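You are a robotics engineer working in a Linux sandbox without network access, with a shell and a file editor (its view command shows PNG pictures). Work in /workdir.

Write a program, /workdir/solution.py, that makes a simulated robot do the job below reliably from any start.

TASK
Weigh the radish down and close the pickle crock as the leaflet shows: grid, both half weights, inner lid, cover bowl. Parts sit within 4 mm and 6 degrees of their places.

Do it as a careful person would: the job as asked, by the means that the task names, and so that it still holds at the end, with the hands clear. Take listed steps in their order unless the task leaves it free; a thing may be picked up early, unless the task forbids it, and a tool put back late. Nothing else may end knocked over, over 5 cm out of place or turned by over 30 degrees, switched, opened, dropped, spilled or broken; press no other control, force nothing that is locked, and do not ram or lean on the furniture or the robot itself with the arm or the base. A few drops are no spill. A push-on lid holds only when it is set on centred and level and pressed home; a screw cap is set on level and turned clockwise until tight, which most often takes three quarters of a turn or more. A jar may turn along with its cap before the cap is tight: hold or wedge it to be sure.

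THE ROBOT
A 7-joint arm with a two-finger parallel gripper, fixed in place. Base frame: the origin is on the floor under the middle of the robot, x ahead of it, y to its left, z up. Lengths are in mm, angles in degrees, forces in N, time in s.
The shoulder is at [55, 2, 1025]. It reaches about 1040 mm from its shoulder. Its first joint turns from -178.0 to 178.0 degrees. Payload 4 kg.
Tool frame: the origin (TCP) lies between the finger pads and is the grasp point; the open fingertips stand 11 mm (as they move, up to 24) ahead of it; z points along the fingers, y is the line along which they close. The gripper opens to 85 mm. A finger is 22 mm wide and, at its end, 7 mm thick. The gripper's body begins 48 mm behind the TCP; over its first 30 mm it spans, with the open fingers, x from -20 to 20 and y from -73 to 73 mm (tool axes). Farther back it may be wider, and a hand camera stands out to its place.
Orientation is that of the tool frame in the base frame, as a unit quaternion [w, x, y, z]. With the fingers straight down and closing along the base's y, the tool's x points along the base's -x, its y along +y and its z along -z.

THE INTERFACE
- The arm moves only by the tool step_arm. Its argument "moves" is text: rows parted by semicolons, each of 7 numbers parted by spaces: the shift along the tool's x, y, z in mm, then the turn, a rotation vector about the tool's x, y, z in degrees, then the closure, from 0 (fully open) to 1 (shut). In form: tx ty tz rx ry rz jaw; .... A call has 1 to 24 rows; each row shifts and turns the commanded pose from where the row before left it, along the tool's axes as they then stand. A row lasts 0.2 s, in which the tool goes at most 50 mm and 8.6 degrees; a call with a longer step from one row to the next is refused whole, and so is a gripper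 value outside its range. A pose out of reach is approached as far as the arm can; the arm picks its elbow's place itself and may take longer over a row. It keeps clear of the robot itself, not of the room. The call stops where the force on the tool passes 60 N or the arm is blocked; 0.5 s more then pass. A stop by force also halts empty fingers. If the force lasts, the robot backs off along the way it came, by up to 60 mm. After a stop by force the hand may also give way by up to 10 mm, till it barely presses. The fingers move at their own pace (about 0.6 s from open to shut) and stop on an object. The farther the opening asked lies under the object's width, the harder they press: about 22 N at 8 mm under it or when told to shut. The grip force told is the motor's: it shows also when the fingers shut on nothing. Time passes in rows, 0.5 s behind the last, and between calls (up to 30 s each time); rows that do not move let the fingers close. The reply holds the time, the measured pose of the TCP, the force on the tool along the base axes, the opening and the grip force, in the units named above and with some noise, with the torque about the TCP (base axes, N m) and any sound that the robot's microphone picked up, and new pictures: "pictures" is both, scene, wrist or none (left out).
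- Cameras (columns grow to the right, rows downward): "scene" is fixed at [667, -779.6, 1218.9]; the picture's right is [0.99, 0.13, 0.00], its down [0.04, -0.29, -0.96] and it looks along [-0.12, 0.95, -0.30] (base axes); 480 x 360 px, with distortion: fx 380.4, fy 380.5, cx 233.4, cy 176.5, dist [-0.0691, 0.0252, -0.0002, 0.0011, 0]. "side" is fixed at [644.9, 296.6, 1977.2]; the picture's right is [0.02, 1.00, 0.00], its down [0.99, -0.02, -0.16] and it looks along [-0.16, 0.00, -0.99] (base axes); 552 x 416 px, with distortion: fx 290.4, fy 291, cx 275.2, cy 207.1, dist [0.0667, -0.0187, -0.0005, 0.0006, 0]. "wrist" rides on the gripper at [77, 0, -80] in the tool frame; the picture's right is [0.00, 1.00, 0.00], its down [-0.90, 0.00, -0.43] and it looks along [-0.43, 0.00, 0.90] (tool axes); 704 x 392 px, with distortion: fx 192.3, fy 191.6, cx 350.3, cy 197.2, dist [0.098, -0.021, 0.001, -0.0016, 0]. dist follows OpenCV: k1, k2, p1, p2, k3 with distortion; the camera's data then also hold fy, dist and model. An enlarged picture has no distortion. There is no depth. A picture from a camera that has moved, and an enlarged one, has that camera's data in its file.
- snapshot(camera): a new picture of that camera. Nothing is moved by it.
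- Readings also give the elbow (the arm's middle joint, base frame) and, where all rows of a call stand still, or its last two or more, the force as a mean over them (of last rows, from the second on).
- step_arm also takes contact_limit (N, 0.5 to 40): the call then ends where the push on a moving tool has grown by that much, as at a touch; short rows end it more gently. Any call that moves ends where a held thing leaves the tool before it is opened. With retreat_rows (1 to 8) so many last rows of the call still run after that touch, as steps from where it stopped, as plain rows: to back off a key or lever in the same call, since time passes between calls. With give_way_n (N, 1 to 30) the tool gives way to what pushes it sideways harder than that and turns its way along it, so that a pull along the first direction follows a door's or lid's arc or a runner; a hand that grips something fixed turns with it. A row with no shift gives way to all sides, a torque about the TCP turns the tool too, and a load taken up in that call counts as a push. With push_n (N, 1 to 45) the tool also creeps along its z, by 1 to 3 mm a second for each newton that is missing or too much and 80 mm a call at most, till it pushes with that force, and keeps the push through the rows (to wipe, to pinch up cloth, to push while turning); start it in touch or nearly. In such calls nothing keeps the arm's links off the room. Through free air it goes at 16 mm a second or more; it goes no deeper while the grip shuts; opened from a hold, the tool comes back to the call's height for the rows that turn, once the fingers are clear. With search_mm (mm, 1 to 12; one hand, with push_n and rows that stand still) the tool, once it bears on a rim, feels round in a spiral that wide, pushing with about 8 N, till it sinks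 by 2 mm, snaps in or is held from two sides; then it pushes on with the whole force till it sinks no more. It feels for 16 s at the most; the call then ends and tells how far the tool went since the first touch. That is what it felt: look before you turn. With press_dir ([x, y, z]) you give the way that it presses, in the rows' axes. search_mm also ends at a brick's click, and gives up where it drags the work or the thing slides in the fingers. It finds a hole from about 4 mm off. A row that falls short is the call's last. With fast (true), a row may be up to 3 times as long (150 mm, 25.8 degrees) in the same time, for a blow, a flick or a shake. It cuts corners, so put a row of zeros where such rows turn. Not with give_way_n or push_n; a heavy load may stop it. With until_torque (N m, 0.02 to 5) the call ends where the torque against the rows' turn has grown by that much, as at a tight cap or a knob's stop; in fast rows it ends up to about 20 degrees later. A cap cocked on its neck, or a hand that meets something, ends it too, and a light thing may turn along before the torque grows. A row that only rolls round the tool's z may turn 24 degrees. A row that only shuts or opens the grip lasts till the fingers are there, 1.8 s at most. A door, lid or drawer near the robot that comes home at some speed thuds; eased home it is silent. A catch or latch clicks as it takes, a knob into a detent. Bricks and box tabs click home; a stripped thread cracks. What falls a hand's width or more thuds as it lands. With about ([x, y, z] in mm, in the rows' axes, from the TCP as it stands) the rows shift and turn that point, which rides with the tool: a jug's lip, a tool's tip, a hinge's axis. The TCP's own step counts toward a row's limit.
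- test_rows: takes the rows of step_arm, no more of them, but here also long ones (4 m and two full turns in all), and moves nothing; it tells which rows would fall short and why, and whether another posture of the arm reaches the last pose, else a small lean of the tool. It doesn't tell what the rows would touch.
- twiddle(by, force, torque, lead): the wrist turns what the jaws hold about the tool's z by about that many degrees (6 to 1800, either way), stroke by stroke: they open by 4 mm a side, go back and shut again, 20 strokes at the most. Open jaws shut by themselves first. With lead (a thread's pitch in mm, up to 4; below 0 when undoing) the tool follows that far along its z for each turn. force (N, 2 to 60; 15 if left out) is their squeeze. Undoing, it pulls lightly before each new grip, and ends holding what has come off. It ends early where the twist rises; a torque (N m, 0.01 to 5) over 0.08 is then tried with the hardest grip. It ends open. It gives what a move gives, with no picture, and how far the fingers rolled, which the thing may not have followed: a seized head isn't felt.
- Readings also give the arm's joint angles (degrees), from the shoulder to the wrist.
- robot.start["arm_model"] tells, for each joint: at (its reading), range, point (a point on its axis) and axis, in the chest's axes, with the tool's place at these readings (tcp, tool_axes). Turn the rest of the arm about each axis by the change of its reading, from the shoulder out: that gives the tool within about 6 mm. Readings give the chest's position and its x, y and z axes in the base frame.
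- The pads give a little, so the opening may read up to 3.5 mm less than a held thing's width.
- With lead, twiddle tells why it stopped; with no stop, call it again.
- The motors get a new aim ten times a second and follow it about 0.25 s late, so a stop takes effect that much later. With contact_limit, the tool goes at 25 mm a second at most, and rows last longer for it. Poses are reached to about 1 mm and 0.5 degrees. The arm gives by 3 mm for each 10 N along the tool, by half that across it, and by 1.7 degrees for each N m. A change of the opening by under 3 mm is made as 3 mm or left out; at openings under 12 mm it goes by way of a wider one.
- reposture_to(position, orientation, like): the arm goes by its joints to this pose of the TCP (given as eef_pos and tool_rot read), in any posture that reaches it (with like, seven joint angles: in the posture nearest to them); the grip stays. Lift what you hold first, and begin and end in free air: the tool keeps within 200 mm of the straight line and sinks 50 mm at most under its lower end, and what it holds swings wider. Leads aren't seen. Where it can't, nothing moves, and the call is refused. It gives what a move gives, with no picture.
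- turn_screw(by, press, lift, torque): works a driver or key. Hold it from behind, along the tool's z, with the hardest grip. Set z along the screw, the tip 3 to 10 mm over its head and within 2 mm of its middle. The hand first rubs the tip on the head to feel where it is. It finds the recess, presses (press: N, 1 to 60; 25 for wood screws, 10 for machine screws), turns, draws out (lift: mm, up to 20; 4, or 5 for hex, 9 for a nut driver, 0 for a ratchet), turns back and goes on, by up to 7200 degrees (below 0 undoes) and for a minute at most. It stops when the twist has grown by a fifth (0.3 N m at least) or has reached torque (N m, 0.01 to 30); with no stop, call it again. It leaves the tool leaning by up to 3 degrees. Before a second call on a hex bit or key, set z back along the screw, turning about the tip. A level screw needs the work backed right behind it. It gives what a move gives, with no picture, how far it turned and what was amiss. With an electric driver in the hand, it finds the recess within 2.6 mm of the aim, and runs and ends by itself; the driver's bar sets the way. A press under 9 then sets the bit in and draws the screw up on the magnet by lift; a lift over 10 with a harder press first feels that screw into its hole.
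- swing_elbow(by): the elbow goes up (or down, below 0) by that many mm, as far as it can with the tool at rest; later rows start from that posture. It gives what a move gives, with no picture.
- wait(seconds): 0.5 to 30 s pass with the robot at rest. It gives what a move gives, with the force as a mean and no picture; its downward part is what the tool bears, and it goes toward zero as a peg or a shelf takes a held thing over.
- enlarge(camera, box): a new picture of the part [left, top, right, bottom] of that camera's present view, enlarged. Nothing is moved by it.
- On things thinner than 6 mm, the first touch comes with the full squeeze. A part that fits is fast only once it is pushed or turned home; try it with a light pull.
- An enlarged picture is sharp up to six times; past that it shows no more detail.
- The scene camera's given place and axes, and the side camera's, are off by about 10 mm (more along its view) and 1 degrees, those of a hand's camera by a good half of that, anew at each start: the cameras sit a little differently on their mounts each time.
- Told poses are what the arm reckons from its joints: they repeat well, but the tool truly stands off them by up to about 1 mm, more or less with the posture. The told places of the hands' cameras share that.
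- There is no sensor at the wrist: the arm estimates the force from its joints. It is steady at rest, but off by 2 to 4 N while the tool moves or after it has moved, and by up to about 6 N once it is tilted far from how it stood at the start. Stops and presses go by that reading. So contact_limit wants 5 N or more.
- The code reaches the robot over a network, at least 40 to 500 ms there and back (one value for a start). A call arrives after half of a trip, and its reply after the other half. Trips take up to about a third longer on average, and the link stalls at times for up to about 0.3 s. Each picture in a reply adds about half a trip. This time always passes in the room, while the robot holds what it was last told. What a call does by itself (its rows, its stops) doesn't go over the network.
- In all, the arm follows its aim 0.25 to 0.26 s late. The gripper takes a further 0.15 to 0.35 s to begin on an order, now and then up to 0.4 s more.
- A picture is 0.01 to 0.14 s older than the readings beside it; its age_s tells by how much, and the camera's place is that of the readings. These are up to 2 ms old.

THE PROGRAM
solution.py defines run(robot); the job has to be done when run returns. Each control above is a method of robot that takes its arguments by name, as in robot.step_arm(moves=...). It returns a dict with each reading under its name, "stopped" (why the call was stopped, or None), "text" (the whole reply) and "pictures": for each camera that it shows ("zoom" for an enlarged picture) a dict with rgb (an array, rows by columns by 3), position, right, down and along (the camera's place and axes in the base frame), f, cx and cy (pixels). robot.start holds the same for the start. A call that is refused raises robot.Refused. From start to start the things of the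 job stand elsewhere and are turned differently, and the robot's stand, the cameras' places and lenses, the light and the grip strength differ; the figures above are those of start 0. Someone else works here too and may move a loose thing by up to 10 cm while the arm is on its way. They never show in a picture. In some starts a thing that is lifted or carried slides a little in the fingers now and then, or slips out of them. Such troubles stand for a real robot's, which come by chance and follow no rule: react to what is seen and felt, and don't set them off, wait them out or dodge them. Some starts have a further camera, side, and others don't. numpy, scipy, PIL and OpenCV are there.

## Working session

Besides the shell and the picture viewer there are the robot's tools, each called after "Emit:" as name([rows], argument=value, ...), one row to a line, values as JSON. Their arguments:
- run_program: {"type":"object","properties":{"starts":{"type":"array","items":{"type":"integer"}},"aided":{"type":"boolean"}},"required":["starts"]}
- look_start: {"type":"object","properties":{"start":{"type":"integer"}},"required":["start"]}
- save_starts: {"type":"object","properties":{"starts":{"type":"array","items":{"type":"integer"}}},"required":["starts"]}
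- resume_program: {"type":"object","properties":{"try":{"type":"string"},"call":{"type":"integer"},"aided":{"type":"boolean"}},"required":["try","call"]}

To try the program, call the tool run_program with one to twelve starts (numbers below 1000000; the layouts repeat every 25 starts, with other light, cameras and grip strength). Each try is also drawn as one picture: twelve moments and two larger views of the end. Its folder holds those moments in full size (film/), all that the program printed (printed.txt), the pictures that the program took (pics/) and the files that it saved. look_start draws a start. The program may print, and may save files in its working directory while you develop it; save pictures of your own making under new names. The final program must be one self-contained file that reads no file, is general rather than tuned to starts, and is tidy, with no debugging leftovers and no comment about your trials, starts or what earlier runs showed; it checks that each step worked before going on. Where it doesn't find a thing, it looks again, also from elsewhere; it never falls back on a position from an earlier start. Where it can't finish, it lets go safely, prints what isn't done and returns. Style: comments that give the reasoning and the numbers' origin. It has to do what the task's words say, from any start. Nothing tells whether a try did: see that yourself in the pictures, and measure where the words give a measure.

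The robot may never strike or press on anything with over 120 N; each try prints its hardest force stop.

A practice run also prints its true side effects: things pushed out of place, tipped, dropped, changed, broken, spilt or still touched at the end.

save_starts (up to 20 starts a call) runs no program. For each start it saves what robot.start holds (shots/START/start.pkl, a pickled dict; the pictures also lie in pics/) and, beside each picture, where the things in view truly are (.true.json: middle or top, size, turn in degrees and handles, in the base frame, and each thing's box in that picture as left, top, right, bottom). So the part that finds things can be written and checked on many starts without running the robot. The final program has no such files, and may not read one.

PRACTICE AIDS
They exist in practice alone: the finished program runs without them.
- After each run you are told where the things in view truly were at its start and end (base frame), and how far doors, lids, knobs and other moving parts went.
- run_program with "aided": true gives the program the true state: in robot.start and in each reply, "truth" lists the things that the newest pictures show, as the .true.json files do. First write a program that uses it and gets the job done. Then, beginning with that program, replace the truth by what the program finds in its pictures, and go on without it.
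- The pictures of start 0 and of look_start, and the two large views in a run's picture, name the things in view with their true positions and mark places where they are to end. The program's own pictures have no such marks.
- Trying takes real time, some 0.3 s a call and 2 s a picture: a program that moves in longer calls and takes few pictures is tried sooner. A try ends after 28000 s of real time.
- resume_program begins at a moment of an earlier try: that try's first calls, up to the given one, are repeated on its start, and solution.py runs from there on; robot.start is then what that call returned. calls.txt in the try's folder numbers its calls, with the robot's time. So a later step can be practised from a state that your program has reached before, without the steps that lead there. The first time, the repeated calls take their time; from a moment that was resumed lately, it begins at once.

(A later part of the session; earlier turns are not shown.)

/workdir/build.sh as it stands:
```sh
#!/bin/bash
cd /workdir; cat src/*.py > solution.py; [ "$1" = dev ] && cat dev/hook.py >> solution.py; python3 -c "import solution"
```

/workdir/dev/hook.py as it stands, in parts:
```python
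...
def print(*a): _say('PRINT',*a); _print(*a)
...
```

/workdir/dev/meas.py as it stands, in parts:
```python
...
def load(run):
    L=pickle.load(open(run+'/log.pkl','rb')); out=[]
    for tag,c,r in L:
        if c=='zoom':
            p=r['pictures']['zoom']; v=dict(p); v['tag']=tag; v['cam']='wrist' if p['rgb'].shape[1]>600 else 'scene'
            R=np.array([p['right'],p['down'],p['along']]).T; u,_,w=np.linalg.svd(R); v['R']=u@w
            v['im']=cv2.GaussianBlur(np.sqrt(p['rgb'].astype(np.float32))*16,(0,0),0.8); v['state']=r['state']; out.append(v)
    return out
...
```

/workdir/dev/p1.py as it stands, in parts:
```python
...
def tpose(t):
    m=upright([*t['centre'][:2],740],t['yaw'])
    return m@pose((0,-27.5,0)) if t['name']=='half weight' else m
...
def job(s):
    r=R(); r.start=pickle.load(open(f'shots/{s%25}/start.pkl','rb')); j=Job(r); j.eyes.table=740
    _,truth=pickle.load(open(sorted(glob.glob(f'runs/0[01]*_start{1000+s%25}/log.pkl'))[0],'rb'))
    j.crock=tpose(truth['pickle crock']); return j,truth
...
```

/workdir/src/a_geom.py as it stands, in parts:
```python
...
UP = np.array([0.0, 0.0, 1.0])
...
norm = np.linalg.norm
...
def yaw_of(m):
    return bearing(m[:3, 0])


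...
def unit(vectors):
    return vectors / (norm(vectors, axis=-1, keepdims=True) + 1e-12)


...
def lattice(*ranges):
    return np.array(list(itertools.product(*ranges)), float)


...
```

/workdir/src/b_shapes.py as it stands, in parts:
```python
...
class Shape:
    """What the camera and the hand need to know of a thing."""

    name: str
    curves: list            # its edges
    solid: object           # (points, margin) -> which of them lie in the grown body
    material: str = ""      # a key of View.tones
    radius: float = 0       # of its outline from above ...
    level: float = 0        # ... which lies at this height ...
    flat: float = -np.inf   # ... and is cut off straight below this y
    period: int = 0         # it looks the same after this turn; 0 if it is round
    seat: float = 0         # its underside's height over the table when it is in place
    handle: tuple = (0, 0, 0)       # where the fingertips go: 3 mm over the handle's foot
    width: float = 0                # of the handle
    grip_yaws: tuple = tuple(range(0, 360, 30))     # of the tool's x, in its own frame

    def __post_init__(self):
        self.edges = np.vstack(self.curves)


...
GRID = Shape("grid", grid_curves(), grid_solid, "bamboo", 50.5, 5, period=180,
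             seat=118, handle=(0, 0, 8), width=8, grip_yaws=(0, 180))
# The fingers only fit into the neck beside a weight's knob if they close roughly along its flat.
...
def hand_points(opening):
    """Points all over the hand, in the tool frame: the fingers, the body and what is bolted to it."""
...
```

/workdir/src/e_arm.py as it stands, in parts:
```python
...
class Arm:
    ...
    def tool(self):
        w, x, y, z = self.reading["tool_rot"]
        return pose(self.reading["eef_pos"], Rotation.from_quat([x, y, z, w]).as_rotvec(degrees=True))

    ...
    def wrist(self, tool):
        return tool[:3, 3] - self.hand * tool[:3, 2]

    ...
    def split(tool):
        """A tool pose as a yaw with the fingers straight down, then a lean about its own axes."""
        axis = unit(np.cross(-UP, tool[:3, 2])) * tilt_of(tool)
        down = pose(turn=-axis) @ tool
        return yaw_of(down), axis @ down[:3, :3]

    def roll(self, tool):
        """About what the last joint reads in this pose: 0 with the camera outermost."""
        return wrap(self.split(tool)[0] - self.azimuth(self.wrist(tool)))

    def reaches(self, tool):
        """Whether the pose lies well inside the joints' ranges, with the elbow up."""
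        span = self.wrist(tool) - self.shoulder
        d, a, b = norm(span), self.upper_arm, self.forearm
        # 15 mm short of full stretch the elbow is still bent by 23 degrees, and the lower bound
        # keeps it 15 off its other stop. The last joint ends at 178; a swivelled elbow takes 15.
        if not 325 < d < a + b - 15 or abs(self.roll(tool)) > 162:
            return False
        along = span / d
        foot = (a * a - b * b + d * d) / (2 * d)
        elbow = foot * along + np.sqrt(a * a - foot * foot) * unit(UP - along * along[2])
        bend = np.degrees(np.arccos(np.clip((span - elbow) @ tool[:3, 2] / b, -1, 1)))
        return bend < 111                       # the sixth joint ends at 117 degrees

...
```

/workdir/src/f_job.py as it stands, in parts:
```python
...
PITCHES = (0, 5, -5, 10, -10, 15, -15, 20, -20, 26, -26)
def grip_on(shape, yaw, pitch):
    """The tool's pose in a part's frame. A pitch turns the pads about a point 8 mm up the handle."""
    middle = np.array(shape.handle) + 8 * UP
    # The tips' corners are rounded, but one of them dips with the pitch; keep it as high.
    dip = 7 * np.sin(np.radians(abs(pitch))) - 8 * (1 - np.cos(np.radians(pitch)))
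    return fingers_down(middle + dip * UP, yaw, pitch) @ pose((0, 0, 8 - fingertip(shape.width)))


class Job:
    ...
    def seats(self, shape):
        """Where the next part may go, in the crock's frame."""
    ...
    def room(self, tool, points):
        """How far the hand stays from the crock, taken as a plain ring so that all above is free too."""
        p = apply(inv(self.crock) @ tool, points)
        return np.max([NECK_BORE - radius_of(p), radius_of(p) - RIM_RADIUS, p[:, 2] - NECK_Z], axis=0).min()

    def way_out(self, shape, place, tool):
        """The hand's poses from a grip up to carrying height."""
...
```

```bash
cd /workdir && cat src/f_job.py
```

```text
# ---------------------------------------------------------------------------
# Looking
# ---------------------------------------------------------------------------

LOOK_HEIGHT = 260.0     # of the TCP over the table: the tips clear the closed crock by 16 mm
FOUND = 0.5             # a fit counts if it finds this share of a thing's edges; chance gives 0.3


class Eyes:
    """Moves the wrist camera about and measures things in its pictures."""

    def __init__(self, robot, arm):
        self.robot, self.arm = robot, arm
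        self.told_mounts = []
        self.mount = None                       # the camera's true pose on the tool
        self.lens = self.view(robot.start["pictures"]["wrist"])
        self.surveyed = []                      # wide views to search for things
        self.visited = []                       # (shape, place) that these views show but are used up
        self.table = None                       # its height

    def view(self, picture):
        # The camera's told pose is finer than the tool's reading, so the tool's is taken from it.
        axes = Rotation.from_matrix(np.array([picture["right"], picture["down"], picture["along"]]).T)
        told = pose(picture["position"], axes.as_rotvec(degrees=True))
        mount = inv(self.arm.tool) @ told
        self.told_mounts.append([mount[:3, 3], turn_of(mount)])
        mount = pose(*np.median(self.told_mounts, axis=0))
        if self.mount is None:
            self.mount = mount
        return View(picture, told @ inv(mount), self.mount, self.arm.opening)

    def wide(self):
        return self.view(self.robot.snapshot(camera="wrist")["pictures"]["wrist"])

    def enlarged(self, points):
        """An enlarged picture that holds these points."""
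        pixels = self.lens.pixels(apply(inv(self.arm.tool @ self.mount), points))
        low = np.clip(pixels.min(0), 0, self.lens.size - 40)
        high = np.clip(pixels.max(0), low + 40, self.lens.size)
        reply = self.robot.enlarge(camera="wrist", box=[int(v) for v in (*low, *high)])
        return self.view(reply["pictures"]["zoom"])

    def close_up(self, *things):
        """An enlarged picture of these (shape, place), with 12 mm to spare all round."""
        spare = lattice(*[(-12, 12)] * 2, [0])[:, None]
        return self.enlarged(np.vstack([(apply(place, shape.edges[:, :3]) + spare).reshape(-1, 3)
                                        for shape, place in things]))

    def calibrate(self):
        """Find the camera's true place on the hand from where the open fingers appear.

        It is told to about 6 mm across its view, twice that along it, and 0.6 degrees.
        """
        for ranges in ((16, 16, 36, 0, 0, 0), (1.5, 1.5, 2, 1.2, 1.2, 1.2)):
            view = self.enlarged(apply(self.arm.tool, lattice((-20, 25), (-62, 62), (-32, 20))))
            seen, share = view.fit(view.fingers, view.tool, ranges, pivot=view.eye)
            if share < 0.4:
                return False
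            self.mount = inv(seen) @ view.eye
        return share > 0.6

    def survey(self, stations):
        """Take wide views, looking straight down, from these (azimuth, distance) round the shoulder."""
        arm, self.surveyed, self.visited = self.arm, [], []
        calibrated = self.table is not None
        if abs(stations[-1][0] - arm.azimuth(arm.tool[:3, 3])) < abs(stations[0][0] - arm.azimuth(arm.tool[:3, 3])):
            stations = stations[::-1]
        for azimuth, distance in stations:
            # 105 mm over the shoulder is about as high as the hand starts, well over all on the table.
            goal = fingers_down(arm.shoulder + distance * heading(azimuth) + 105 * UP, azimuth, 25)
            if self.surveyed or arm.reposture(goal):
                arm.travel(goal)
            calibrated = calibrated or self.calibrate()
            self.surveyed.append(self.wide())
        if not calibrated:
            raise Trouble("the fingers do not show as they should in the wrist camera")

    def look_down_on(self, shape, place):
        """Bring the camera over a thing, leaning the hand as little as its reach allows."""
        target = place[:3, 3] + shape.level * UP
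        for pitch in sorted(range(-20, 41, 5), key=abs):
            tool = fingers_down(target, self.arm.azimuth(target), pitch)
            tool = shifted(tool, -55 * tool[:3, 0])             # between the camera's axis and the tool's
            tool = shifted(tool, (self.table + LOOK_HEIGHT - tool[2, 3]) * tool[:3, 2] / tool[2, 2])
            if self.arm.reaches(tool):
                self.arm.travel(tool)
                return self.wide()
        return None

    def inspect(self, shape, near, others):
        """The exact place of a thing on the table at or about a place, or None."""
        for _ in range(3):
            view = self.look_down_on(shape, near)
            # It may have been moved by 100 mm since it was seen.
            seen = [p for score, p in spot(view, shape, self.table) if score > 0.25 and gap(p, near) < 130] if view else []
            if not seen:
                return None
            centred, near = gap(seen[0], near) < 45, seen[0]
            if centred:
                break
        ranges = (9, 9, 16 * (shape is CROCK), 0, 0, 15 * bool(shape.period))
        place, share = self.close_up((shape, near)).fit(shape, near, ranges, others)
        return place if share > FOUND else None

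    def sightings(self, shape, tables):
        """The places in the survey that are worth a closer look, best first."""
        seen = [s for view in self.surveyed for table in tables for s in spot(view, shape, table)]
        for score, place in sorted(seen, key=lambda s: -s[0]):
            if score > 0.3 and all(s is not shape or gap(p, place) > 50 for s, p in self.visited):
                self.visited.append((shape, place))
                yield place

    def find(self, shape, others=()):
        """Find a thing on the table: in the views at hand, then in new ones from ever more places."""
        for stations in (None, [(-40, 440), (10, 440), (60, 440)],
                         [(-75, 480), (-45, 620), (-15, 330), (15, 620), (45, 330), (75, 620), (105, 480)]):
            if stations:
                self.survey(stations)
            # Till the crock has given the table's height, its apparent size has to.
            known = self.table
            tables = [known] if known else self.arm.shoulder[2] - np.arange(180, 400, 20)
            for near in itertools.islice(self.sightings(shape, tables), 3):
                self.table = near[2, 3]
                place = self.inspect(shape, near, others)
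                self.table = known
                if place is not None:
                    self.table = known or place[2, 3]
                    return place
        raise Trouble(f"the {shape.name} is nowhere to be seen")


# ---------------------------------------------------------------------------
# The job
# ---------------------------------------------------------------------------

CARRY = NECK_Z + 35     # a carried part's underside over the table; it may slide down a little
HOVER = NECK_Z + 14     # the same while it is lined up with the crock
PITCHES = (0, 5, -5, 10, -10, 15, -15, 20, -20, 26, -26)


def grip_on(shape, yaw, pitch):
    """The tool's pose in a part's frame. A pitch turns the pads about a point 8 mm up the handle."""
    middle = np.array(shape.handle) + 8 * UP
    # The tips' corners are rounded, but one of them dips with the pitch; keep it as high.
    dip = 7 * np.sin(np.radians(abs(pitch))) - 8 * (1 - np.cos(np.radians(pitch)))
    return fingers_down(middle + dip * UP, yaw, pitch) @ pose((0, 0, 8 - fingertip(shape.width)))


class Job:
    def __init__(self, robot):
        self.arm = Arm(robot)
        self.eyes = Eyes(robot, self.arm)
        self.crock = None       # its place, with x along the table
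        self.placed = []        # (shape, its place in the crock's frame)
        self.taken = None       # (shape, the hand's way out from where it was) while a part is held

    def prepare(self):
        crock = self.eyes.find(CROCK)
        self.crock = upright(crock[:3, 3], table_bearing(self.eyes.surveyed, self.eyes.table))

    def stack(self):
        """The crock and what is in it, as (shape, place)."""
        return [(CROCK, self.crock), *((shape, self.crock @ place) for shape, place in self.placed)]

    # ----- Planning

    def seats(self, shape):
        """Where the next part may go, in the crock's frame."""
        if shape is not WEIGHT:
            # The leaflet shows the grid's bar along the table; the round parts may have any turn.
            return [upright(shape.seat * UP, yaw) for yaw in range(0, 360, shape.period or 30)]
        grid, seats = self.placed[0][1], []
        for yaw in (yaw_of(grid), yaw_of(grid) + 180):
            outward = heading(yaw + 90)
            # Half way between touching the bar, wherever the grid lies, and touching the neck.
            shift = (grid[:3, 3] @ outward + BAR_HALF - WEIGHT_FLAT + NECK_BORE - WEIGHT_RADIUS) / 2
            if all(place[:3, 1] @ outward < 0 for _, place in self.placed[1:]):
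                seats.append(upright(shift * outward + shape.seat * UP, yaw))
        return seats

    def seat_near(self, shape, place):
        """The seat that is turned most like this place, in the base frame."""
        return min((self.crock @ seat for seat in self.seats(shape)),
                   key=lambda seat: abs(wrap(yaw_of(seat) - yaw_of(place))))

    def room(self, tool, points):
        """How far the hand stays from the crock, taken as a plain ring so that all above is free too."""
        p = apply(inv(self.crock) @ tool, points)
        return np.max([NECK_BORE - radius_of(p), radius_of(p) - RIM_RADIUS, p[:, 2] - NECK_Z], axis=0).min()

    def way_out(self, shape, place, tool):
        """The hand's poses from a grip up to carrying height."""
        # A part that lies nearly under the crock's rim is lifted a little away from it.
        apart = gap(place, self.crock)
        aside = max(0, RIM_RADIUS + shape.radius + 12 - apart) * (apart > RIM_RADIUS)
        aside = aside * heading(bearing(place[:3, 3] - self.crock[:3, 3]))
        rise = self.eyes.table + CARRY - place[2, 3]
        lifted, top = (shifted(tool, z * UP + aside) for z in (min(rise, 100), rise))
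        # The arm reaches less far up there: once over the other parts, it may draw in.
        inward = -heading(self.arm.azimuth(top[:3, 3]))
        tops = (shifted(top, d * inward) for d in (0, 15, 30, 45, -15, -30))
        return [tool, lifted, next((t for t in tops if self.arm.reaches(t)), top)]

    def plan(self, shape, place):
        """The best grip that serves both to take the part and to seat it, and that seat."""
        arm, options = self.arm, []
        taking, leaving = (hand_points(w) for w in (self.take_opening(shape, place), shape.width + 8))
        for yaw, pitch in lattice(shape.grip_yaws, PITCHES):
            grip = grip_on(shape, yaw, pitch)
            room = self.room(place @ grip, taking)
            if room < 1.5 or not arm.reaches(place @ grip):
                continue
            # In degrees of pitch: a tight fit costs most, then a wound-up wrist.
            cost = abs(pitch) + max(0, 15 - room) + (arm.roll(place @ grip) / 70) ** 2
            if shape is WEIGHT:                 # from over its flat side the camera sees the bar too
                cost += 2 * heading(yaw)[1] + 0.1 * abs(wrap(yaw - 90, 180))
            for seat in (self.crock @ seat for seat in self.seats(shape)):
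                options.append((cost + (arm.roll(seat @ grip) / 70) ** 2, grip, seat))
        for _, grip, seat in sorted(options, key=lambda option: option[0]):
            way = self.way_out(shape, place, place @ grip)
            over = at_height(seat, self.eyes.table + CARRY) @ grip
            if (self.room(seat @ grip, leaving) > 1.5 and all(map(arm.reaches, [*way, over, seat @ grip]))
                    and all(map(arm.reaches, arm.path(way[-1], over)))):
                return grip, seat
        raise Trouble("the arm finds no way to grip it there")

    def take_opening(self, shape, place):
        """10 mm to spare on each side of the handle, or 4 inside the crock."""
        return shape.width + (20 if gap(place, self.crock) > RIM_RADIUS else 8)

    # ----- Handling

    def check_held(self, shape):
        # The pads give, so the opening may read 3.5 mm under the handle's width.
        if not -4 < self.arm.opening - shape.width < 3:
            raise Trouble(f"the fingers read {self.arm.opening:.0f} mm, so they do not hold its handle")

    def take(self, shape, place):
        """Grip the part and lift it. Returns its pose in the tool frame, and its seat."""
        arm = self.arm
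        grip, seat = self.plan(shape, place)
        _, lifted, top = self.way_out(shape, place, place @ grip)
        arm.asked_opening = self.take_opening(shape, place)
        arm.travel(top)
        # Down by touch, in case something has been moved; a last look with the tips 25 mm over the handle.
        if arm.move(lifted, shifted(place @ grip, 45 * UP), step=20, contact_limit=12):
            raise Trouble("the hand met something on its way down")
        ranges = (5, 5, 0, 0, 0, 5 * bool(shape.period))
        place, share = self.eyes.close_up((shape, place)).fit(shape, place, ranges, self.stack())
        if share < FOUND:
            raise Trouble("it is no longer where it was")
        way = self.way_out(shape, place, place @ grip)
        arm.move(shifted(way[0], 30 * UP))
        arm.move(way[0], step=5, contact_limit=8)
        if arm.tool[2, 3] > way[0][2, 3] + 4:
            raise Trouble("the fingers did not get down beside its handle")
        self.taken = shape, way
        arm.set_opening(0)
        self.check_held(shape)
        held = inv(arm.tool) @ place
        stopped = arm.move(shifted(arm.aim, 10 * UP), *way[1:], step=25)
        self.check_held(shape)
        if stopped and arm.tool[2, 3] < way[2][2, 3] - 10:
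            raise Trouble(f"stopped while lifting it ({stopped})")
        return held, seat

    def line_up(self, shape, held, seat):
        """Hold the part right over its seat, measuring it and the crock in the same picture."""
        arm = self.arm
        for _ in range(5):
            view = self.eyes.close_up((shape, arm.tool @ held), (CROCK, self.crock))
            # Between the pads it can slide along them and swing about the line between them.
            pads = view.tool @ pose((0, 0, fingertip(shape.width) - 8))
            ranges = (4, 1.5, 16, 1, 5, 4 * bool(shape.period))
            place, share = view.fit(shape, view.tool @ held, ranges, pivot=pads)
            if share < FOUND:
                raise Trouble("it does not show between the fingers as it should")
            held = inv(view.tool) @ place
            self.measure_crock(view, [(shape, place)])
            seat = self.seat_near(shape, seat)
            hover = at_height(seat, self.eyes.table + HOVER)
            lined_up = gap(place, hover) < 2 and norm(turn_of(inv(hover) @ place)) < 2 and place[2, 3] < hover[2, 3] + 6
            arm.travel(hover @ inv(held))
            self.check_held(shape)
            if lined_up:
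                return held, seat
        raise Trouble("it would not line up with the crock")

    def insert(self, shape, held, seat):
        """Carry the part over, lower it by touch, and let go once it bears at its seat's height."""
        arm = self.arm
        for _ in range(4):
            arm.travel(at_height(seat, self.eyes.table + CARRY) @ inv(held))
            self.check_held(shape)
            held, seat = self.line_up(shape, held, seat)
            seated = seat @ inv(held)
            # The last stretch goes at 15 mm/s, as a stop takes 0.25 s to take effect.
            touched = (arm.move(shifted(seated, 8 * UP), step=10, contact_limit=8)
                       or arm.move(shifted(seated, -8 * UP), step=3, contact_limit=6))
            self.check_held(shape)
            if touched and arm.tool[2, 3] < seated[2, 3] + 3.5:
                self.taken = None
                arm.set_opening(shape.width + 8)
                return
            print(f"The {shape.name} stopped {arm.tool[2, 3] - seated[2, 3]:.0f} mm over its seat.")
            arm.travel(at_height(arm.aim @ held, self.eyes.table + CARRY) @ inv(held))
        raise Trouble("it would not go down into its seat")

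    def rise(self):
        """Go straight up, drawing in as far as the arm needs, till the hand clears the crock."""
        arm = self.arm
        if arm.aim[2, 3] < self.eyes.table + LOOK_HEIGHT - 5:
            top = at_height(arm.aim, self.eyes.table + LOOK_HEIGHT)
            tops = (shifted(top, -d * heading(arm.azimuth(top[:3, 3]))) for d in range(0, 90, 10))
            first = at_height(arm.aim, min(arm.aim[2, 3] + 90, top[2, 3]))
            arm.move(first, next((t for t in tops if arm.reaches(t)), top), step=25)

    def clear_hand(self):
        """Put back what the fingers still hold, open them and take the hand up."""
        arm = self.arm
        if self.taken:
            (shape, way), self.taken = self.taken, None
            if arm.opening > 3 and norm(arm.tool[:3, 3] - way[0][:3, 3]) > 5:
                arm.move(at_height(arm.aim, max(arm.aim[2, 3], way[2][2, 3] + 10)), shifted(way[2], 10 * UP))
                arm.move(way[1], shifted(way[0], -5 * UP), step=10, contact_limit=8)
            arm.set_opening(min(85, max(arm.opening, shape.width) + 8))
        if self.eyes.table:
            self.rise()

    # ----- Checking

    def measure_crock(self, view, others=()):
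        crock, share = view.fit(CROCK, self.crock, (6, 6, 0, 0, 0, 0), [*self.stack()[1:], *others])
        if share < FOUND:
            raise Trouble("the crock is no longer where it was")
        self.crock = crock

    def look_in_crock(self, shape):
        """Where the part lies in the crock, or None if it is not there."""
        eyes = self.eyes
        eyes.look_down_on(CROCK, self.crock)
        wide, view = eyes.wide(), eyes.close_up((CROCK, self.crock))
        found = []
        for seat in self.seats(shape)[:2 if shape is WEIGHT else 1]:
            seat = self.crock @ seat
            if likeness(wide, shape, seat) > 0.3:
                found.append(view.fit(shape, seat, (5, 5, 8, 3, 3, 6 * bool(shape.period)), self.stack()))
        place, share = max(found, key=lambda f: f[1], default=(None, 0))
        inside = [(shape, place)] if share > FOUND else []
        try:
            self.measure_crock(view, inside)
        except Trouble:
            self.crock = upright(eyes.find(CROCK)[:3, 3], yaw_of(self.crock))
            return self.look_in_crock(shape)
        if shape is WEIGHT:                     # it may have nudged the grid
            grid, share = view.fit(GRID, self.stack()[1][1], (3, 3, 0, 0, 0, 3), [*self.stack()[::2], *inside])
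            if share > FOUND:
                self.placed[0] = GRID, inv(self.crock) @ grid
        return inside[0][1] if inside else None

    def is_seated(self, shape, place):
        """Within the task's 4 mm and 6 degrees, less what the camera may be off."""
        seat = self.seat_near(shape, place)
        turned = abs(wrap(yaw_of(place) - yaw_of(seat))) * bool(shape.period)
        return gap(place, seat) < 3 and abs(place[2, 3] - seat[2, 3]) < 4 and max(tilt_of(place), turned) < 5

    def put(self, shape):
        """Get one part into its place, from wherever it is after each try."""
        place = None
        for _ in range(7):
            try:
                if place is None:
                    place = self.eyes.find(shape, self.stack())
                self.insert(shape, *self.take(shape, place))
            except Trouble as trouble:
                print(f"Trouble with the {shape.name}: {trouble}.")
            self.clear_hand()
            place = self.look_in_crock(shape)
            if place is not None and self.is_seated(shape, place):
                self.placed.append((shape, inv(self.crock) @ place))
                return
        raise Trouble(f"the {shape.name} could not be seated")


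def run(robot):
    job, parts = Job(robot), [GRID, WEIGHT, WEIGHT, LID, BOWL]
    try:
        job.prepare()
        for shape in parts:
            job.put(shape)
        print("The radish is weighed down and the crock is closed.")
    except Trouble as trouble:
        job.clear_hand()
        missing = ", ".join(shape.name for shape in parts[len(job.placed):])
        print(f"Not done, as {trouble}. Not in place: {missing}.")
```

View /workdir/start0/pics/000_side.png

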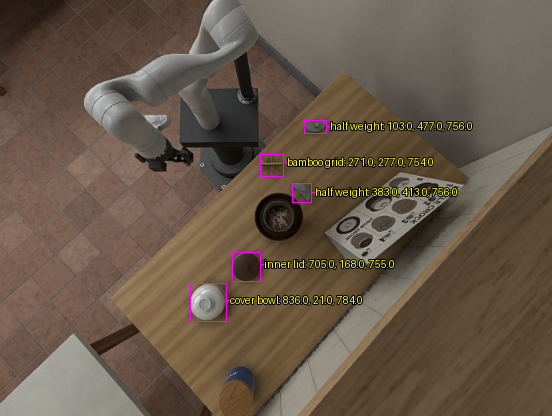

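```bash
cd /workdir && python3 dev/p1.py
```

```text
 0 |g   0  0 r77 |c 180 20 r99 |h 100  0 r18 |h  90  0 r17 |h -90  0 r99 |h  90  0 r99 |i 150  0 r66
 1 |g 180  0 r99 |c -30  0 r99 |h -90  0 r93 |h  90  0 r99 |h -90  0 r99 |h  90  0 r99 |i  -0-10 r28
 2 |g 180  0 r56 |c -90  0 r99 |h -90  0 r99 |h  90  0 r99 |h -90  0 r99 |h  90  0 r99 |i-150  0 r16
 3 |g   0  0 r99 |c -90  0 r53 |h-100 -5 r15 |h-110 -5 r16 |h -90  0 r99 |h  90  0 r99 |i -60  0 r21
 4 |g 180  0 r47 |c-120  0 r99 |h -90  0 r99 |h  90  0 r99 |h -90  0 r99 |h  90  0 r99 |i -90  0 r99
 5 |g 180  0 r63 |c  90  0 r99 |h-110-20 r24 |h-110-20 r24 |h -90  0 r99 |h  90  0 r99 |i-150 -5 r24
 6 |g   0  0 r56 |c-120 15 r99 |h-100  0 r99 |h  90  0 r99 |h -90  0 r99 |h -90  0 r99 |i  30  0 r58
 7 |g 180  5 r13 |c 150  0 r99 |h -90-10 r20 |h-110-10 r17 |h -90  0 r99 |h  80  0 r99 |i 150  0 r63
 8 |g NONE |c  30  0 r99 |h -90  0 r99 |h -90  0 r99 |h -90  0 r99 |h  90  0 r99 |i -90  0 r53
 9 |g   0  0 r99 |c -60  0 r85 |h -90  0 r99 |h -80  0 r99 |h -90  0 r99 |h  90  0 r99 |i   0  0 r96
10 |g   0  0 r14 |c-120  0 r99 |h-110 -5 r99 |h  90  0 r99 |h -90-10 r99 |h  90 10 r99 |i  30  0 r99
11 |g   0  0 r59 |c-120  0 r99 |h-100  0 r15 |h  80  0 r13 |h -90  0 r99 |h  90  0 r99 |i  60  0 r70
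12 |g NONE |c  30  0 r73 |h -90  0 r99 |h -80  0 r99 |h 100  0 r99 |h  90  0 r99 |i -30  0 r99
13 |g 180  0 r67 |c  60  0 r99 |h -90  0 r83 |h  90  0 r99 |h -90  0 r99 |h  90  0 r99 |i-120  0 r44
14 |g NONE |c -60  0 r99 |h -90  0 r59 |h  90  0 r59 |h -90  0 r99 |h  90  0 r99 |i -30  0 r99
15 |g   0  0 r27 |c 120  0 r99 |h -90  0 r99 |h  90  0 r99 |h -90  0 r99 |h  90  0 r99 |i   0  0 r44
16 |g 180  0 r37 |c 150  0 r99 |h -90  0 r99 |h  90  0 r99 |h -90 10 r99 |h NONE |i   0  0 r52
17 |g 180  0 r82 |c -90  0 r99 |h -90  0 r43 |h  90  0 r59 |h -90  0 r99 |h  90  0 r99 |i  60  0 r55
18 |g 180  0 r45 |c  90  0 r99 |h -90  0 r32 |h  90  0 r23 |h -90  0 r99 |h  90  0 r99 |i  30  0 r66
19 |g 180  0 r94 |c-120 10 r99 |h -80  0 r22 |h  90  0 r14 |h -90  0 r99 |h  90  0 r99 |i 180  0 r99
20 |g 180  0 r11 |c 120 15 r99 |h 100 -5 r 8 |h  90 -5 r11 |h -90  0 r99 |h -80  0 r99 |i  90  0 r55
21 |g  -0-10 r18 |c -90  0 r99 |h -90  0 r99 |h  90  0 r99 |h -90  0 r99 |h  90  0 r99 |i -30  0 r77
22 |g 180  0 r81 |c-120  0 r99 |h -90  0 r40 |h-100  0 r38 |h -90 10 r99 |h  90-10 r99 |i  60  0 r54
23 |g   0  0 r15 |c  30  0 r99 |h -90  0 r99 |h  90  0 r99 |h -90  0 r99 |h 100  0 r99 |i  60  0 r79
24 |g 180  0 r36 |c 180  5 r99 |h -90  0 r99 |h  90  0 r99 |h -90  0 r99 |h  90  0 r99 |i  60  5 r22
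10.555386304855347
```

```bash
cd /workdir && cat > dev/p2.py <<'E'
exec(open('/workdir/dev/p1.py').read().split("if __name__")[0])
def why(arm,tool):
    span = arm.wrist(tool) - arm.shoulder
    d, a, b = norm(span), arm.upper_arm, arm.forearm
    along = span / d
    foot = (a * a - b * b + d * d) / (2 * d)
    elbow = foot * along + np.sqrt(max(0,a * a - foot * foot)) * unit(UP - along * along[2])
    bend = np.degrees(np.arccos(np.clip((span - elbow) @ tool[:3, 2] / b, -1, 1)))
    el=180-np.degrees(np.arccos(np.clip((a*a+b*b-d*d)/(2*a*b),-1,1)))
    return f'd{d:.0f} el{el:.0f} roll{arm.roll(tool):.0f} b{bend:.0f}'
for s in (8,12,14):
    j,truth=job(s); arm=j.arm
    P=tpose([t for t in truth.values() if t['name']=='bamboo grid'][0])
    print(s,P[:3,3],yaw_of(P),'crock',j.crock[:3,3],yaw_of(j.crock),'sh',arm.shoulder,arm.upper_arm,arm.forearm,arm.hand)
    for yaw in (0,180):
      for pitch in (0,-15,15,-26,26):
        g=grip_on(GRID,yaw,pitch); way=j.way_out(GRID,P,P@g)
        print('  ',yaw,pitch,'room %.0f'%j.room(P@g,hand_points(28)),[why(arm,w) for w in way],[ (round(j.room(j.crock@se@g,hand_points(16))),why(arm,j.crock@se@g)) for se in j.seats(GRID)])
import pickle
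print(pickle.load(open('shots/0/start.pkl','rb'))['arm_model'])
E
python3 dev/p2.py
```

```text
8 [ 293. -110.  740.] -102.0 crock [ 480. -150.  740.] -90.0 sh [  60.     0.  1024.9] 420.7891752409988 314.4402804985392 309.50008077543373
   0 0 room 23 ['d264 el141 roll-77 b10', 'd302 el134 roll-77 b35', 'd366 el122 roll-77 b59'] [(11, 'd479 el100 roll-70 b52'), (11, 'd479 el100 roll110 b52')]
   0 -15 room 23 ['d293 el136 roll-60 b23', 'd324 el130 roll-60 b44', 'd382 el119 roll-60 b66'] [(6, 'd509 el94 roll-61 b62'), (6, 'd456 el105 roll99 b48')]
   0 15 room 23 ['d256 el143 roll-96 b17', 'd292 el136 roll-96 b37', 'd355 el124 roll-96 b60'] [(6, 'd456 el105 roll-81 b48'), (6, 'd509 el94 roll119 b62')]
   0 -26 room 25 ['d323 el130 roll-51 b35', 'd346 el126 roll-51 b52', 'd395 el117 roll-51 b72'] [(2, 'd532 el88 roll-55 b71'), (2, 'd444 el107 roll91 b49')]
   0 26 room 25 ['d266 el141 roll-108 b27', 'd293 el136 roll-108 b43', 'd350 el125 roll-108 b64'] [(2, 'd444 el107 roll-89 b49'), (2, 'd532 el88 roll125 b71')]
   180 0 room 23 ['d264 el141 roll103 b10', 'd302 el134 roll103 b35', 'd366 el122 roll103 b59'] [(11, 'd479 el100 roll110 b52'), (11, 'd479 el100 roll-70 b52')]
   180 -15 room 23 ['d256 el143 roll84 b17', 'd292 el136 roll84 b37', 'd355 el124 roll84 b60'] [(6, 'd456 el105 roll99 b48'), (6, 'd509 el94 roll-61 b62')]
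   180 15 room 23 ['d293 el136 roll120 b23', 'd324 el130 roll120 b44', 'd382 el119 roll120 b66'] [(6, 'd509 el94 roll119 b62'), (6, 'd456 el105 roll-81 b48')]
   180 -26 room 25 ['d266 el141 roll72 b27', 'd293 el136 roll72 b43', 'd350 el125 roll72 b64'] [(2, 'd444 el107 roll91 b49'), (2, 'd532 el88 roll-55 b71')]
   180 26 room 25 ['d323 el130 roll129 b35', 'd346 el126 roll129 b52', 'd395 el117 roll129 b72'] [(2, 'd532 el88 roll125 b71'), (2, 'd444 el107 roll-89 b49')]
12 [308.  69. 740.] 96.00000000000001 crock [ 480. -100.  740.] -90.0 sh [6.0200e+01 2.0000e-01 1.0247e+03] 420.77202853801964 314.483036108468 309.5001453957655
   0 0 room 84 ['d263 el141 roll80 b10', 'd301 el134 roll80 b35', 'd366 el122 roll80 b59'] [(11, 'd466 el103 roll-77 b50'), (11, 'd466 el103 roll103 b50')]
   0 -15 room 114 ['d288 el137 roll63 b22', 'd320 el131 roll63 b43', 'd378 el120 roll63 b65'] [(6, 'd488 el98 roll-66 b58'), (6, 'd452 el106 roll92 b49')]
   0 15 room 49 ['d261 el142 roll99 b18', 'd296 el135 roll99 b38', 'd359 el124 roll99 b61'] [(6, 'd452 el106 roll-88 b49'), (6, 'd488 el98 roll114 b58')]
   0 -26 room 125 ['d315 el132 roll54 b34', 'd339 el128 roll54 b51', 'd389 el118 roll54 b71'] [(2, 'd506 el94 roll-60 b66'), (2, 'd446 el107 roll84 b52')]
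   0 26 room 31 ['d274 el139 roll112 b28', 'd301 el135 roll112 b45', 'd356 el124 roll112 b65'] [(2, 'd446 el107 roll-96 b52'), (2, 'd506 el94 roll120 b66')]
   180 0 room 59 ['d263 el141 roll-100 b10', 'd301 el134 roll-100 b35', 'd366 el122 roll-100 b59'] [(11, 'd466 el103 roll103 b50'), (11, 'd466 el103 roll-77 b50')]
   180 -15 room 31 ['d261 el142 roll-81 b18', 'd296 el135 roll-81 b38', 'd359 el124 roll-81 b61'] [(6, 'd452 el106 roll92 b49'), (6, 'd488 el98 roll-66 b58')]
   180 15 room 86 ['d288 el137 roll-117 b22', 'd320 el131 roll-117 b43', 'd378 el120 roll-117 b65'] [(6, 'd488 el98 roll114 b58'), (6, 'd452 el106 roll-88 b49')]
   180 -26 room 20 ['d274 el139 roll-68 b28', 'd301 el135 roll-68 b45', 'd356 el124 roll-68 b65'] [(2, 'd446 el107 roll84 b52'), (2, 'd506 el94 roll-60 b66')]
   180 26 room 104 ['d315 el132 roll-126 b34', 'd339 el128 roll-126 b51', 'd389 el118 roll-126 b71'] [(2, 'd506 el94 roll120 b66'), (2, 'd446 el107 roll-96 b52')]
14 [366. -56. 740.] -6.000000000000001 crock [530.   0. 740.] -90.0 sh [6.0000e+01 1.0000e-01 1.0248e+03] 420.71631772490116 314.44716567334495 309.6
   0 0 room -14 ['d316 el132 roll4 b17', 'd349 el126 roll4 b38', 'd406 el115 roll4 b60'] [(11, 'd502 el95 roll-90 b54'), (11, 'd502 el95 roll90 b54')]
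   0 -15 room -18 ['d398 el116 roll3 b41', 'd422 el112 roll3 b58', 'd468 el102 roll3 b76'] [(6, 'd505 el94 roll-80 b57'), (6, 'd505 el94 roll80 b57')]
   0 15 room 11 ['d232 el147 roll6 b13', 'd271 el140 roll6 b17', 'd338 el128 roll6 b43'] [(6, 'd505 el94 roll-100 b57'), (6, 'd505 el94 roll100 b57')]
   0 -26 room -19 ['d454 el105 roll3 b56', 'd471 el102 roll3 b71', 'd508 el94 roll3 b87'] [(2, 'd512 el93 roll-73 b62'), (2, 'd512 el93 roll73 b62')]
   0 26 room 35 ['d171 el159 roll8 b44', 'd211 el151 roll8 b5', 'd285 el137 roll8 b29'] [(2, 'd512 el93 roll-107 b62'), (2, 'd512 el93 roll107 b62')]
   180 0 room 21 ['d316 el132 roll-176 b17', 'd349 el126 roll-176 b38', 'd406 el115 roll-176 b60'] [(11, 'd502 el95 roll90 b54'), (11, 'd502 el95 roll-90 b54')]
   180 -15 room 47 ['d232 el147 roll-174 b13', 'd271 el140 roll-174 b17', 'd338 el128 roll-174 b43'] [(6, 'd505 el94 roll80 b57'), (6, 'd505 el94 roll-80 b57')]
   180 15 room -9 ['d398 el116 roll-177 b41', 'd422 el112 roll-177 b58', 'd468 el102 roll-177 b76'] [(6, 'd505 el94 roll100 b57'), (6, 'd505 el94 roll-100 b57')]
   180 -26 room 61 ['d171 el159 roll-172 b44', 'd211 el151 roll-172 b5', 'd285 el137 roll-172 b29'] [(2, 'd512 el93 roll73 b62'), (2, 'd512 el93 roll-73 b62')]
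   180 26 room -19 ['d454 el105 roll-177 b56', 'd471 el102 roll-177 b71', 'd508 el94 roll-177 b87'] [(2, 'd512 el93 roll107 b62'), (2, 'd512 el93 roll-107 b62')]
{'at': [-117.38, -30.33, -69.94, 89.98, -28.84, 99.94, -135.11], 'range': [[-175.0, 175.0], [-126.0, 126.0], [-175.0, 175.0], [2.0, 145.0], [-175.0, 175.0], [-117.0, 117.0], [-175.0, 175.0]], 'point': [[60.0, 0.0, -128.4], [55.2, 2.5, 0.0], [98.4, 99.8, 181.6], [151.6, 197.7, 360.1], [301.4, 56.5, 393.3], [375.5, -17.0, 411.6], [375.8, -16.9, 244.2]], 'axis': [[0.0, 0.0, 1.0], [0.888, -0.4599, 0.0], [-0.2322, -0.4485, -0.8631], [0.6774, 0.5622, -0.4744], [-0.698, 0.6947, -0.1735], [0.7053, 0.7089, 0.0008], [-0.0012, 0.0001, 1.0]], 'slides': [False, False, False, False, False, False, False], 'tcp': [376.0, -16.9, 102.1], 'tool_axes': [[-1.0, -0.0005, -0.0012], [-0.0005, 1.0, -0.0001], [0.0012, -0.0001, -1.0]]}
```

```bash
cd /workdir && python3 - <<'E'
import re
p='src/e_arm.py'; s=open(p).read()
s=s.replace("""        # 15 mm short of full stretch the elbow is still bent by 23 degrees, and the lower bound
        # keeps it 15 off its other stop. The last joint ends at 178; a swivelled elbow takes 15.
        if not 325 < d < a + b - 15 or abs(self.roll(tool)) > 162:""","""        # 15 mm short of full stretch the elbow is still bent by 23 degrees; at 255 mm it is 2 off
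        # its other stop. The last joint ends at 178 degrees, and a swivelled elbow takes up to 15.
        if not 255 < d < a + b - 15 or abs(self.roll(tool)) > 162:""")
open(p,'w').write(s)
p='src/b_shapes.py'; s=open(p).read()
s=s.replace("""    grip_yaws: tuple = tuple(range(0, 360, 30))     # of the tool's x, in its own frame
""","""    grip_yaws: tuple = tuple(range(0, 360, 30))     # of the tool's x, in its own frame
    grip_shifts: tuple = (0,)                       # along its x, for a long handle
""")
s=s.replace("width=8, grip_yaws=(0, 180))","width=8, grip_yaws=(0, 180), grip_shifts=(0, -7, 7, -14, 14))")
open(p,'w').write(s)
p='src/f_job.py'; s=open(p).read()
s=s.replace("def grip_on(shape, yaw, pitch):","def grip_on(shape, yaw, pitch, shift):")
s=s.replace("middle = np.array(shape.handle) + 8 * UP","middle = np.array(shape.handle) + [shift, 0, 8]")
s=s.replace("""        for yaw, pitch in lattice(shape.grip_yaws, PITCHES):
            grip = grip_on(shape, yaw, pitch)""","""        for yaw, pitch, shift in lattice(shape.grip_yaws, PITCHES, shape.grip_shifts):
            grip = grip_on(shape, yaw, pitch, shift)""")
s=s.replace("cost = abs(pitch) + max(0, 15 - room)","cost = abs(pitch) + abs(shift) / 2 + max(0, 15 - room)")
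s=s.replace("PITCHES = (0, 5, -5, 10, -10, 15, -15, 20, -20, 26, -26)","PITCHES = range(-27, 28, 3)")
open(p,'w').write(s)
E
python3 dev/p1.py | grep -E "^( 8|12|14|16)|NONE|^[0-9.]+$"; ./build.sh dev
```

```text
 8 |g   0  0 r23 |c  30  0 r99 |h -90  0 r99 |h -90  0 r99 |h -90  0 r99 |h  90  0 r99 |i -90  0 r53
12 |g   0  0 r84 |c  30  0 r73 |h -90  0 r99 |h -80  0 r99 |h 100  0 r99 |h  90  0 r99 |i -30  0 r99
14 |g   0  6 r 7 |c -60  0 r99 |h -90  0 r59 |h  90  0 r59 |h -90  0 r99 |h  90  0 r99 |i -30  0 r99
16 |g 180  0 r37 |c 150  0 r99 |h -90  0 r99 |h  90  0 r99 |h -90  9 r99 |h  90 -9 r99 |i   0  0 r52
18.778870820999146
```

Emit:
run_program(starts=[2000])

```text
start 2000: the program ran to its end; ended at 362 s after 178 calls; force stops 0; side effects: none; picture: runs/012_start2000/film.png
truly, at the start (base frame, mm): bamboo grid middle [271.0, 277.0, 754.0], turned 91.0 degrees; half weight middle [383.0, 413.0, 756.0], turned 43.0 degrees; half weight middle [103.0, 477.0, 756.0], turned -79.0 degrees; inner lid middle [705.0, 168.0, 755.0], turned -124.0 degrees; cover bowl middle [836.0, 20.0, 784.0], turned 167.0 degrees; pickle crock middle [516.0, 304.0, 824.0], turned -45.0 degrees
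truly, at the end (base frame, mm): bamboo grid middle [516.0, 305.0, 872.0], turned -45.0 degrees; half weight middle [383.0, 413.0, 756.0], turned 43.0 degrees; half weight middle [103.0, 477.0, 756.0], turned -79.0 degrees; inner lid middle [705.0, 168.0, 755.0], turned -124.0 degrees; cover bowl middle [836.0, 20.0, 784.0], turned 167.0 degrees; pickle crock middle [516.0, 304.0, 824.0], turned -45.0 degrees
Trouble with the grid: the grid is nowhere to be seen.
Trouble with the grid: the grid is nowhere to be seen.
Trouble with the grid: the grid is nowhere to be seen.
Trouble with the grid: the grid is nowhere to be seen.
Trouble with the grid: the grid is nowhere to be seen.
Trouble with the grid: the grid is nowhere to be seen.
Not done, as the grid could not be seated. Not in place: grid, half weight, half weight, inner lid, cover bowl.
```

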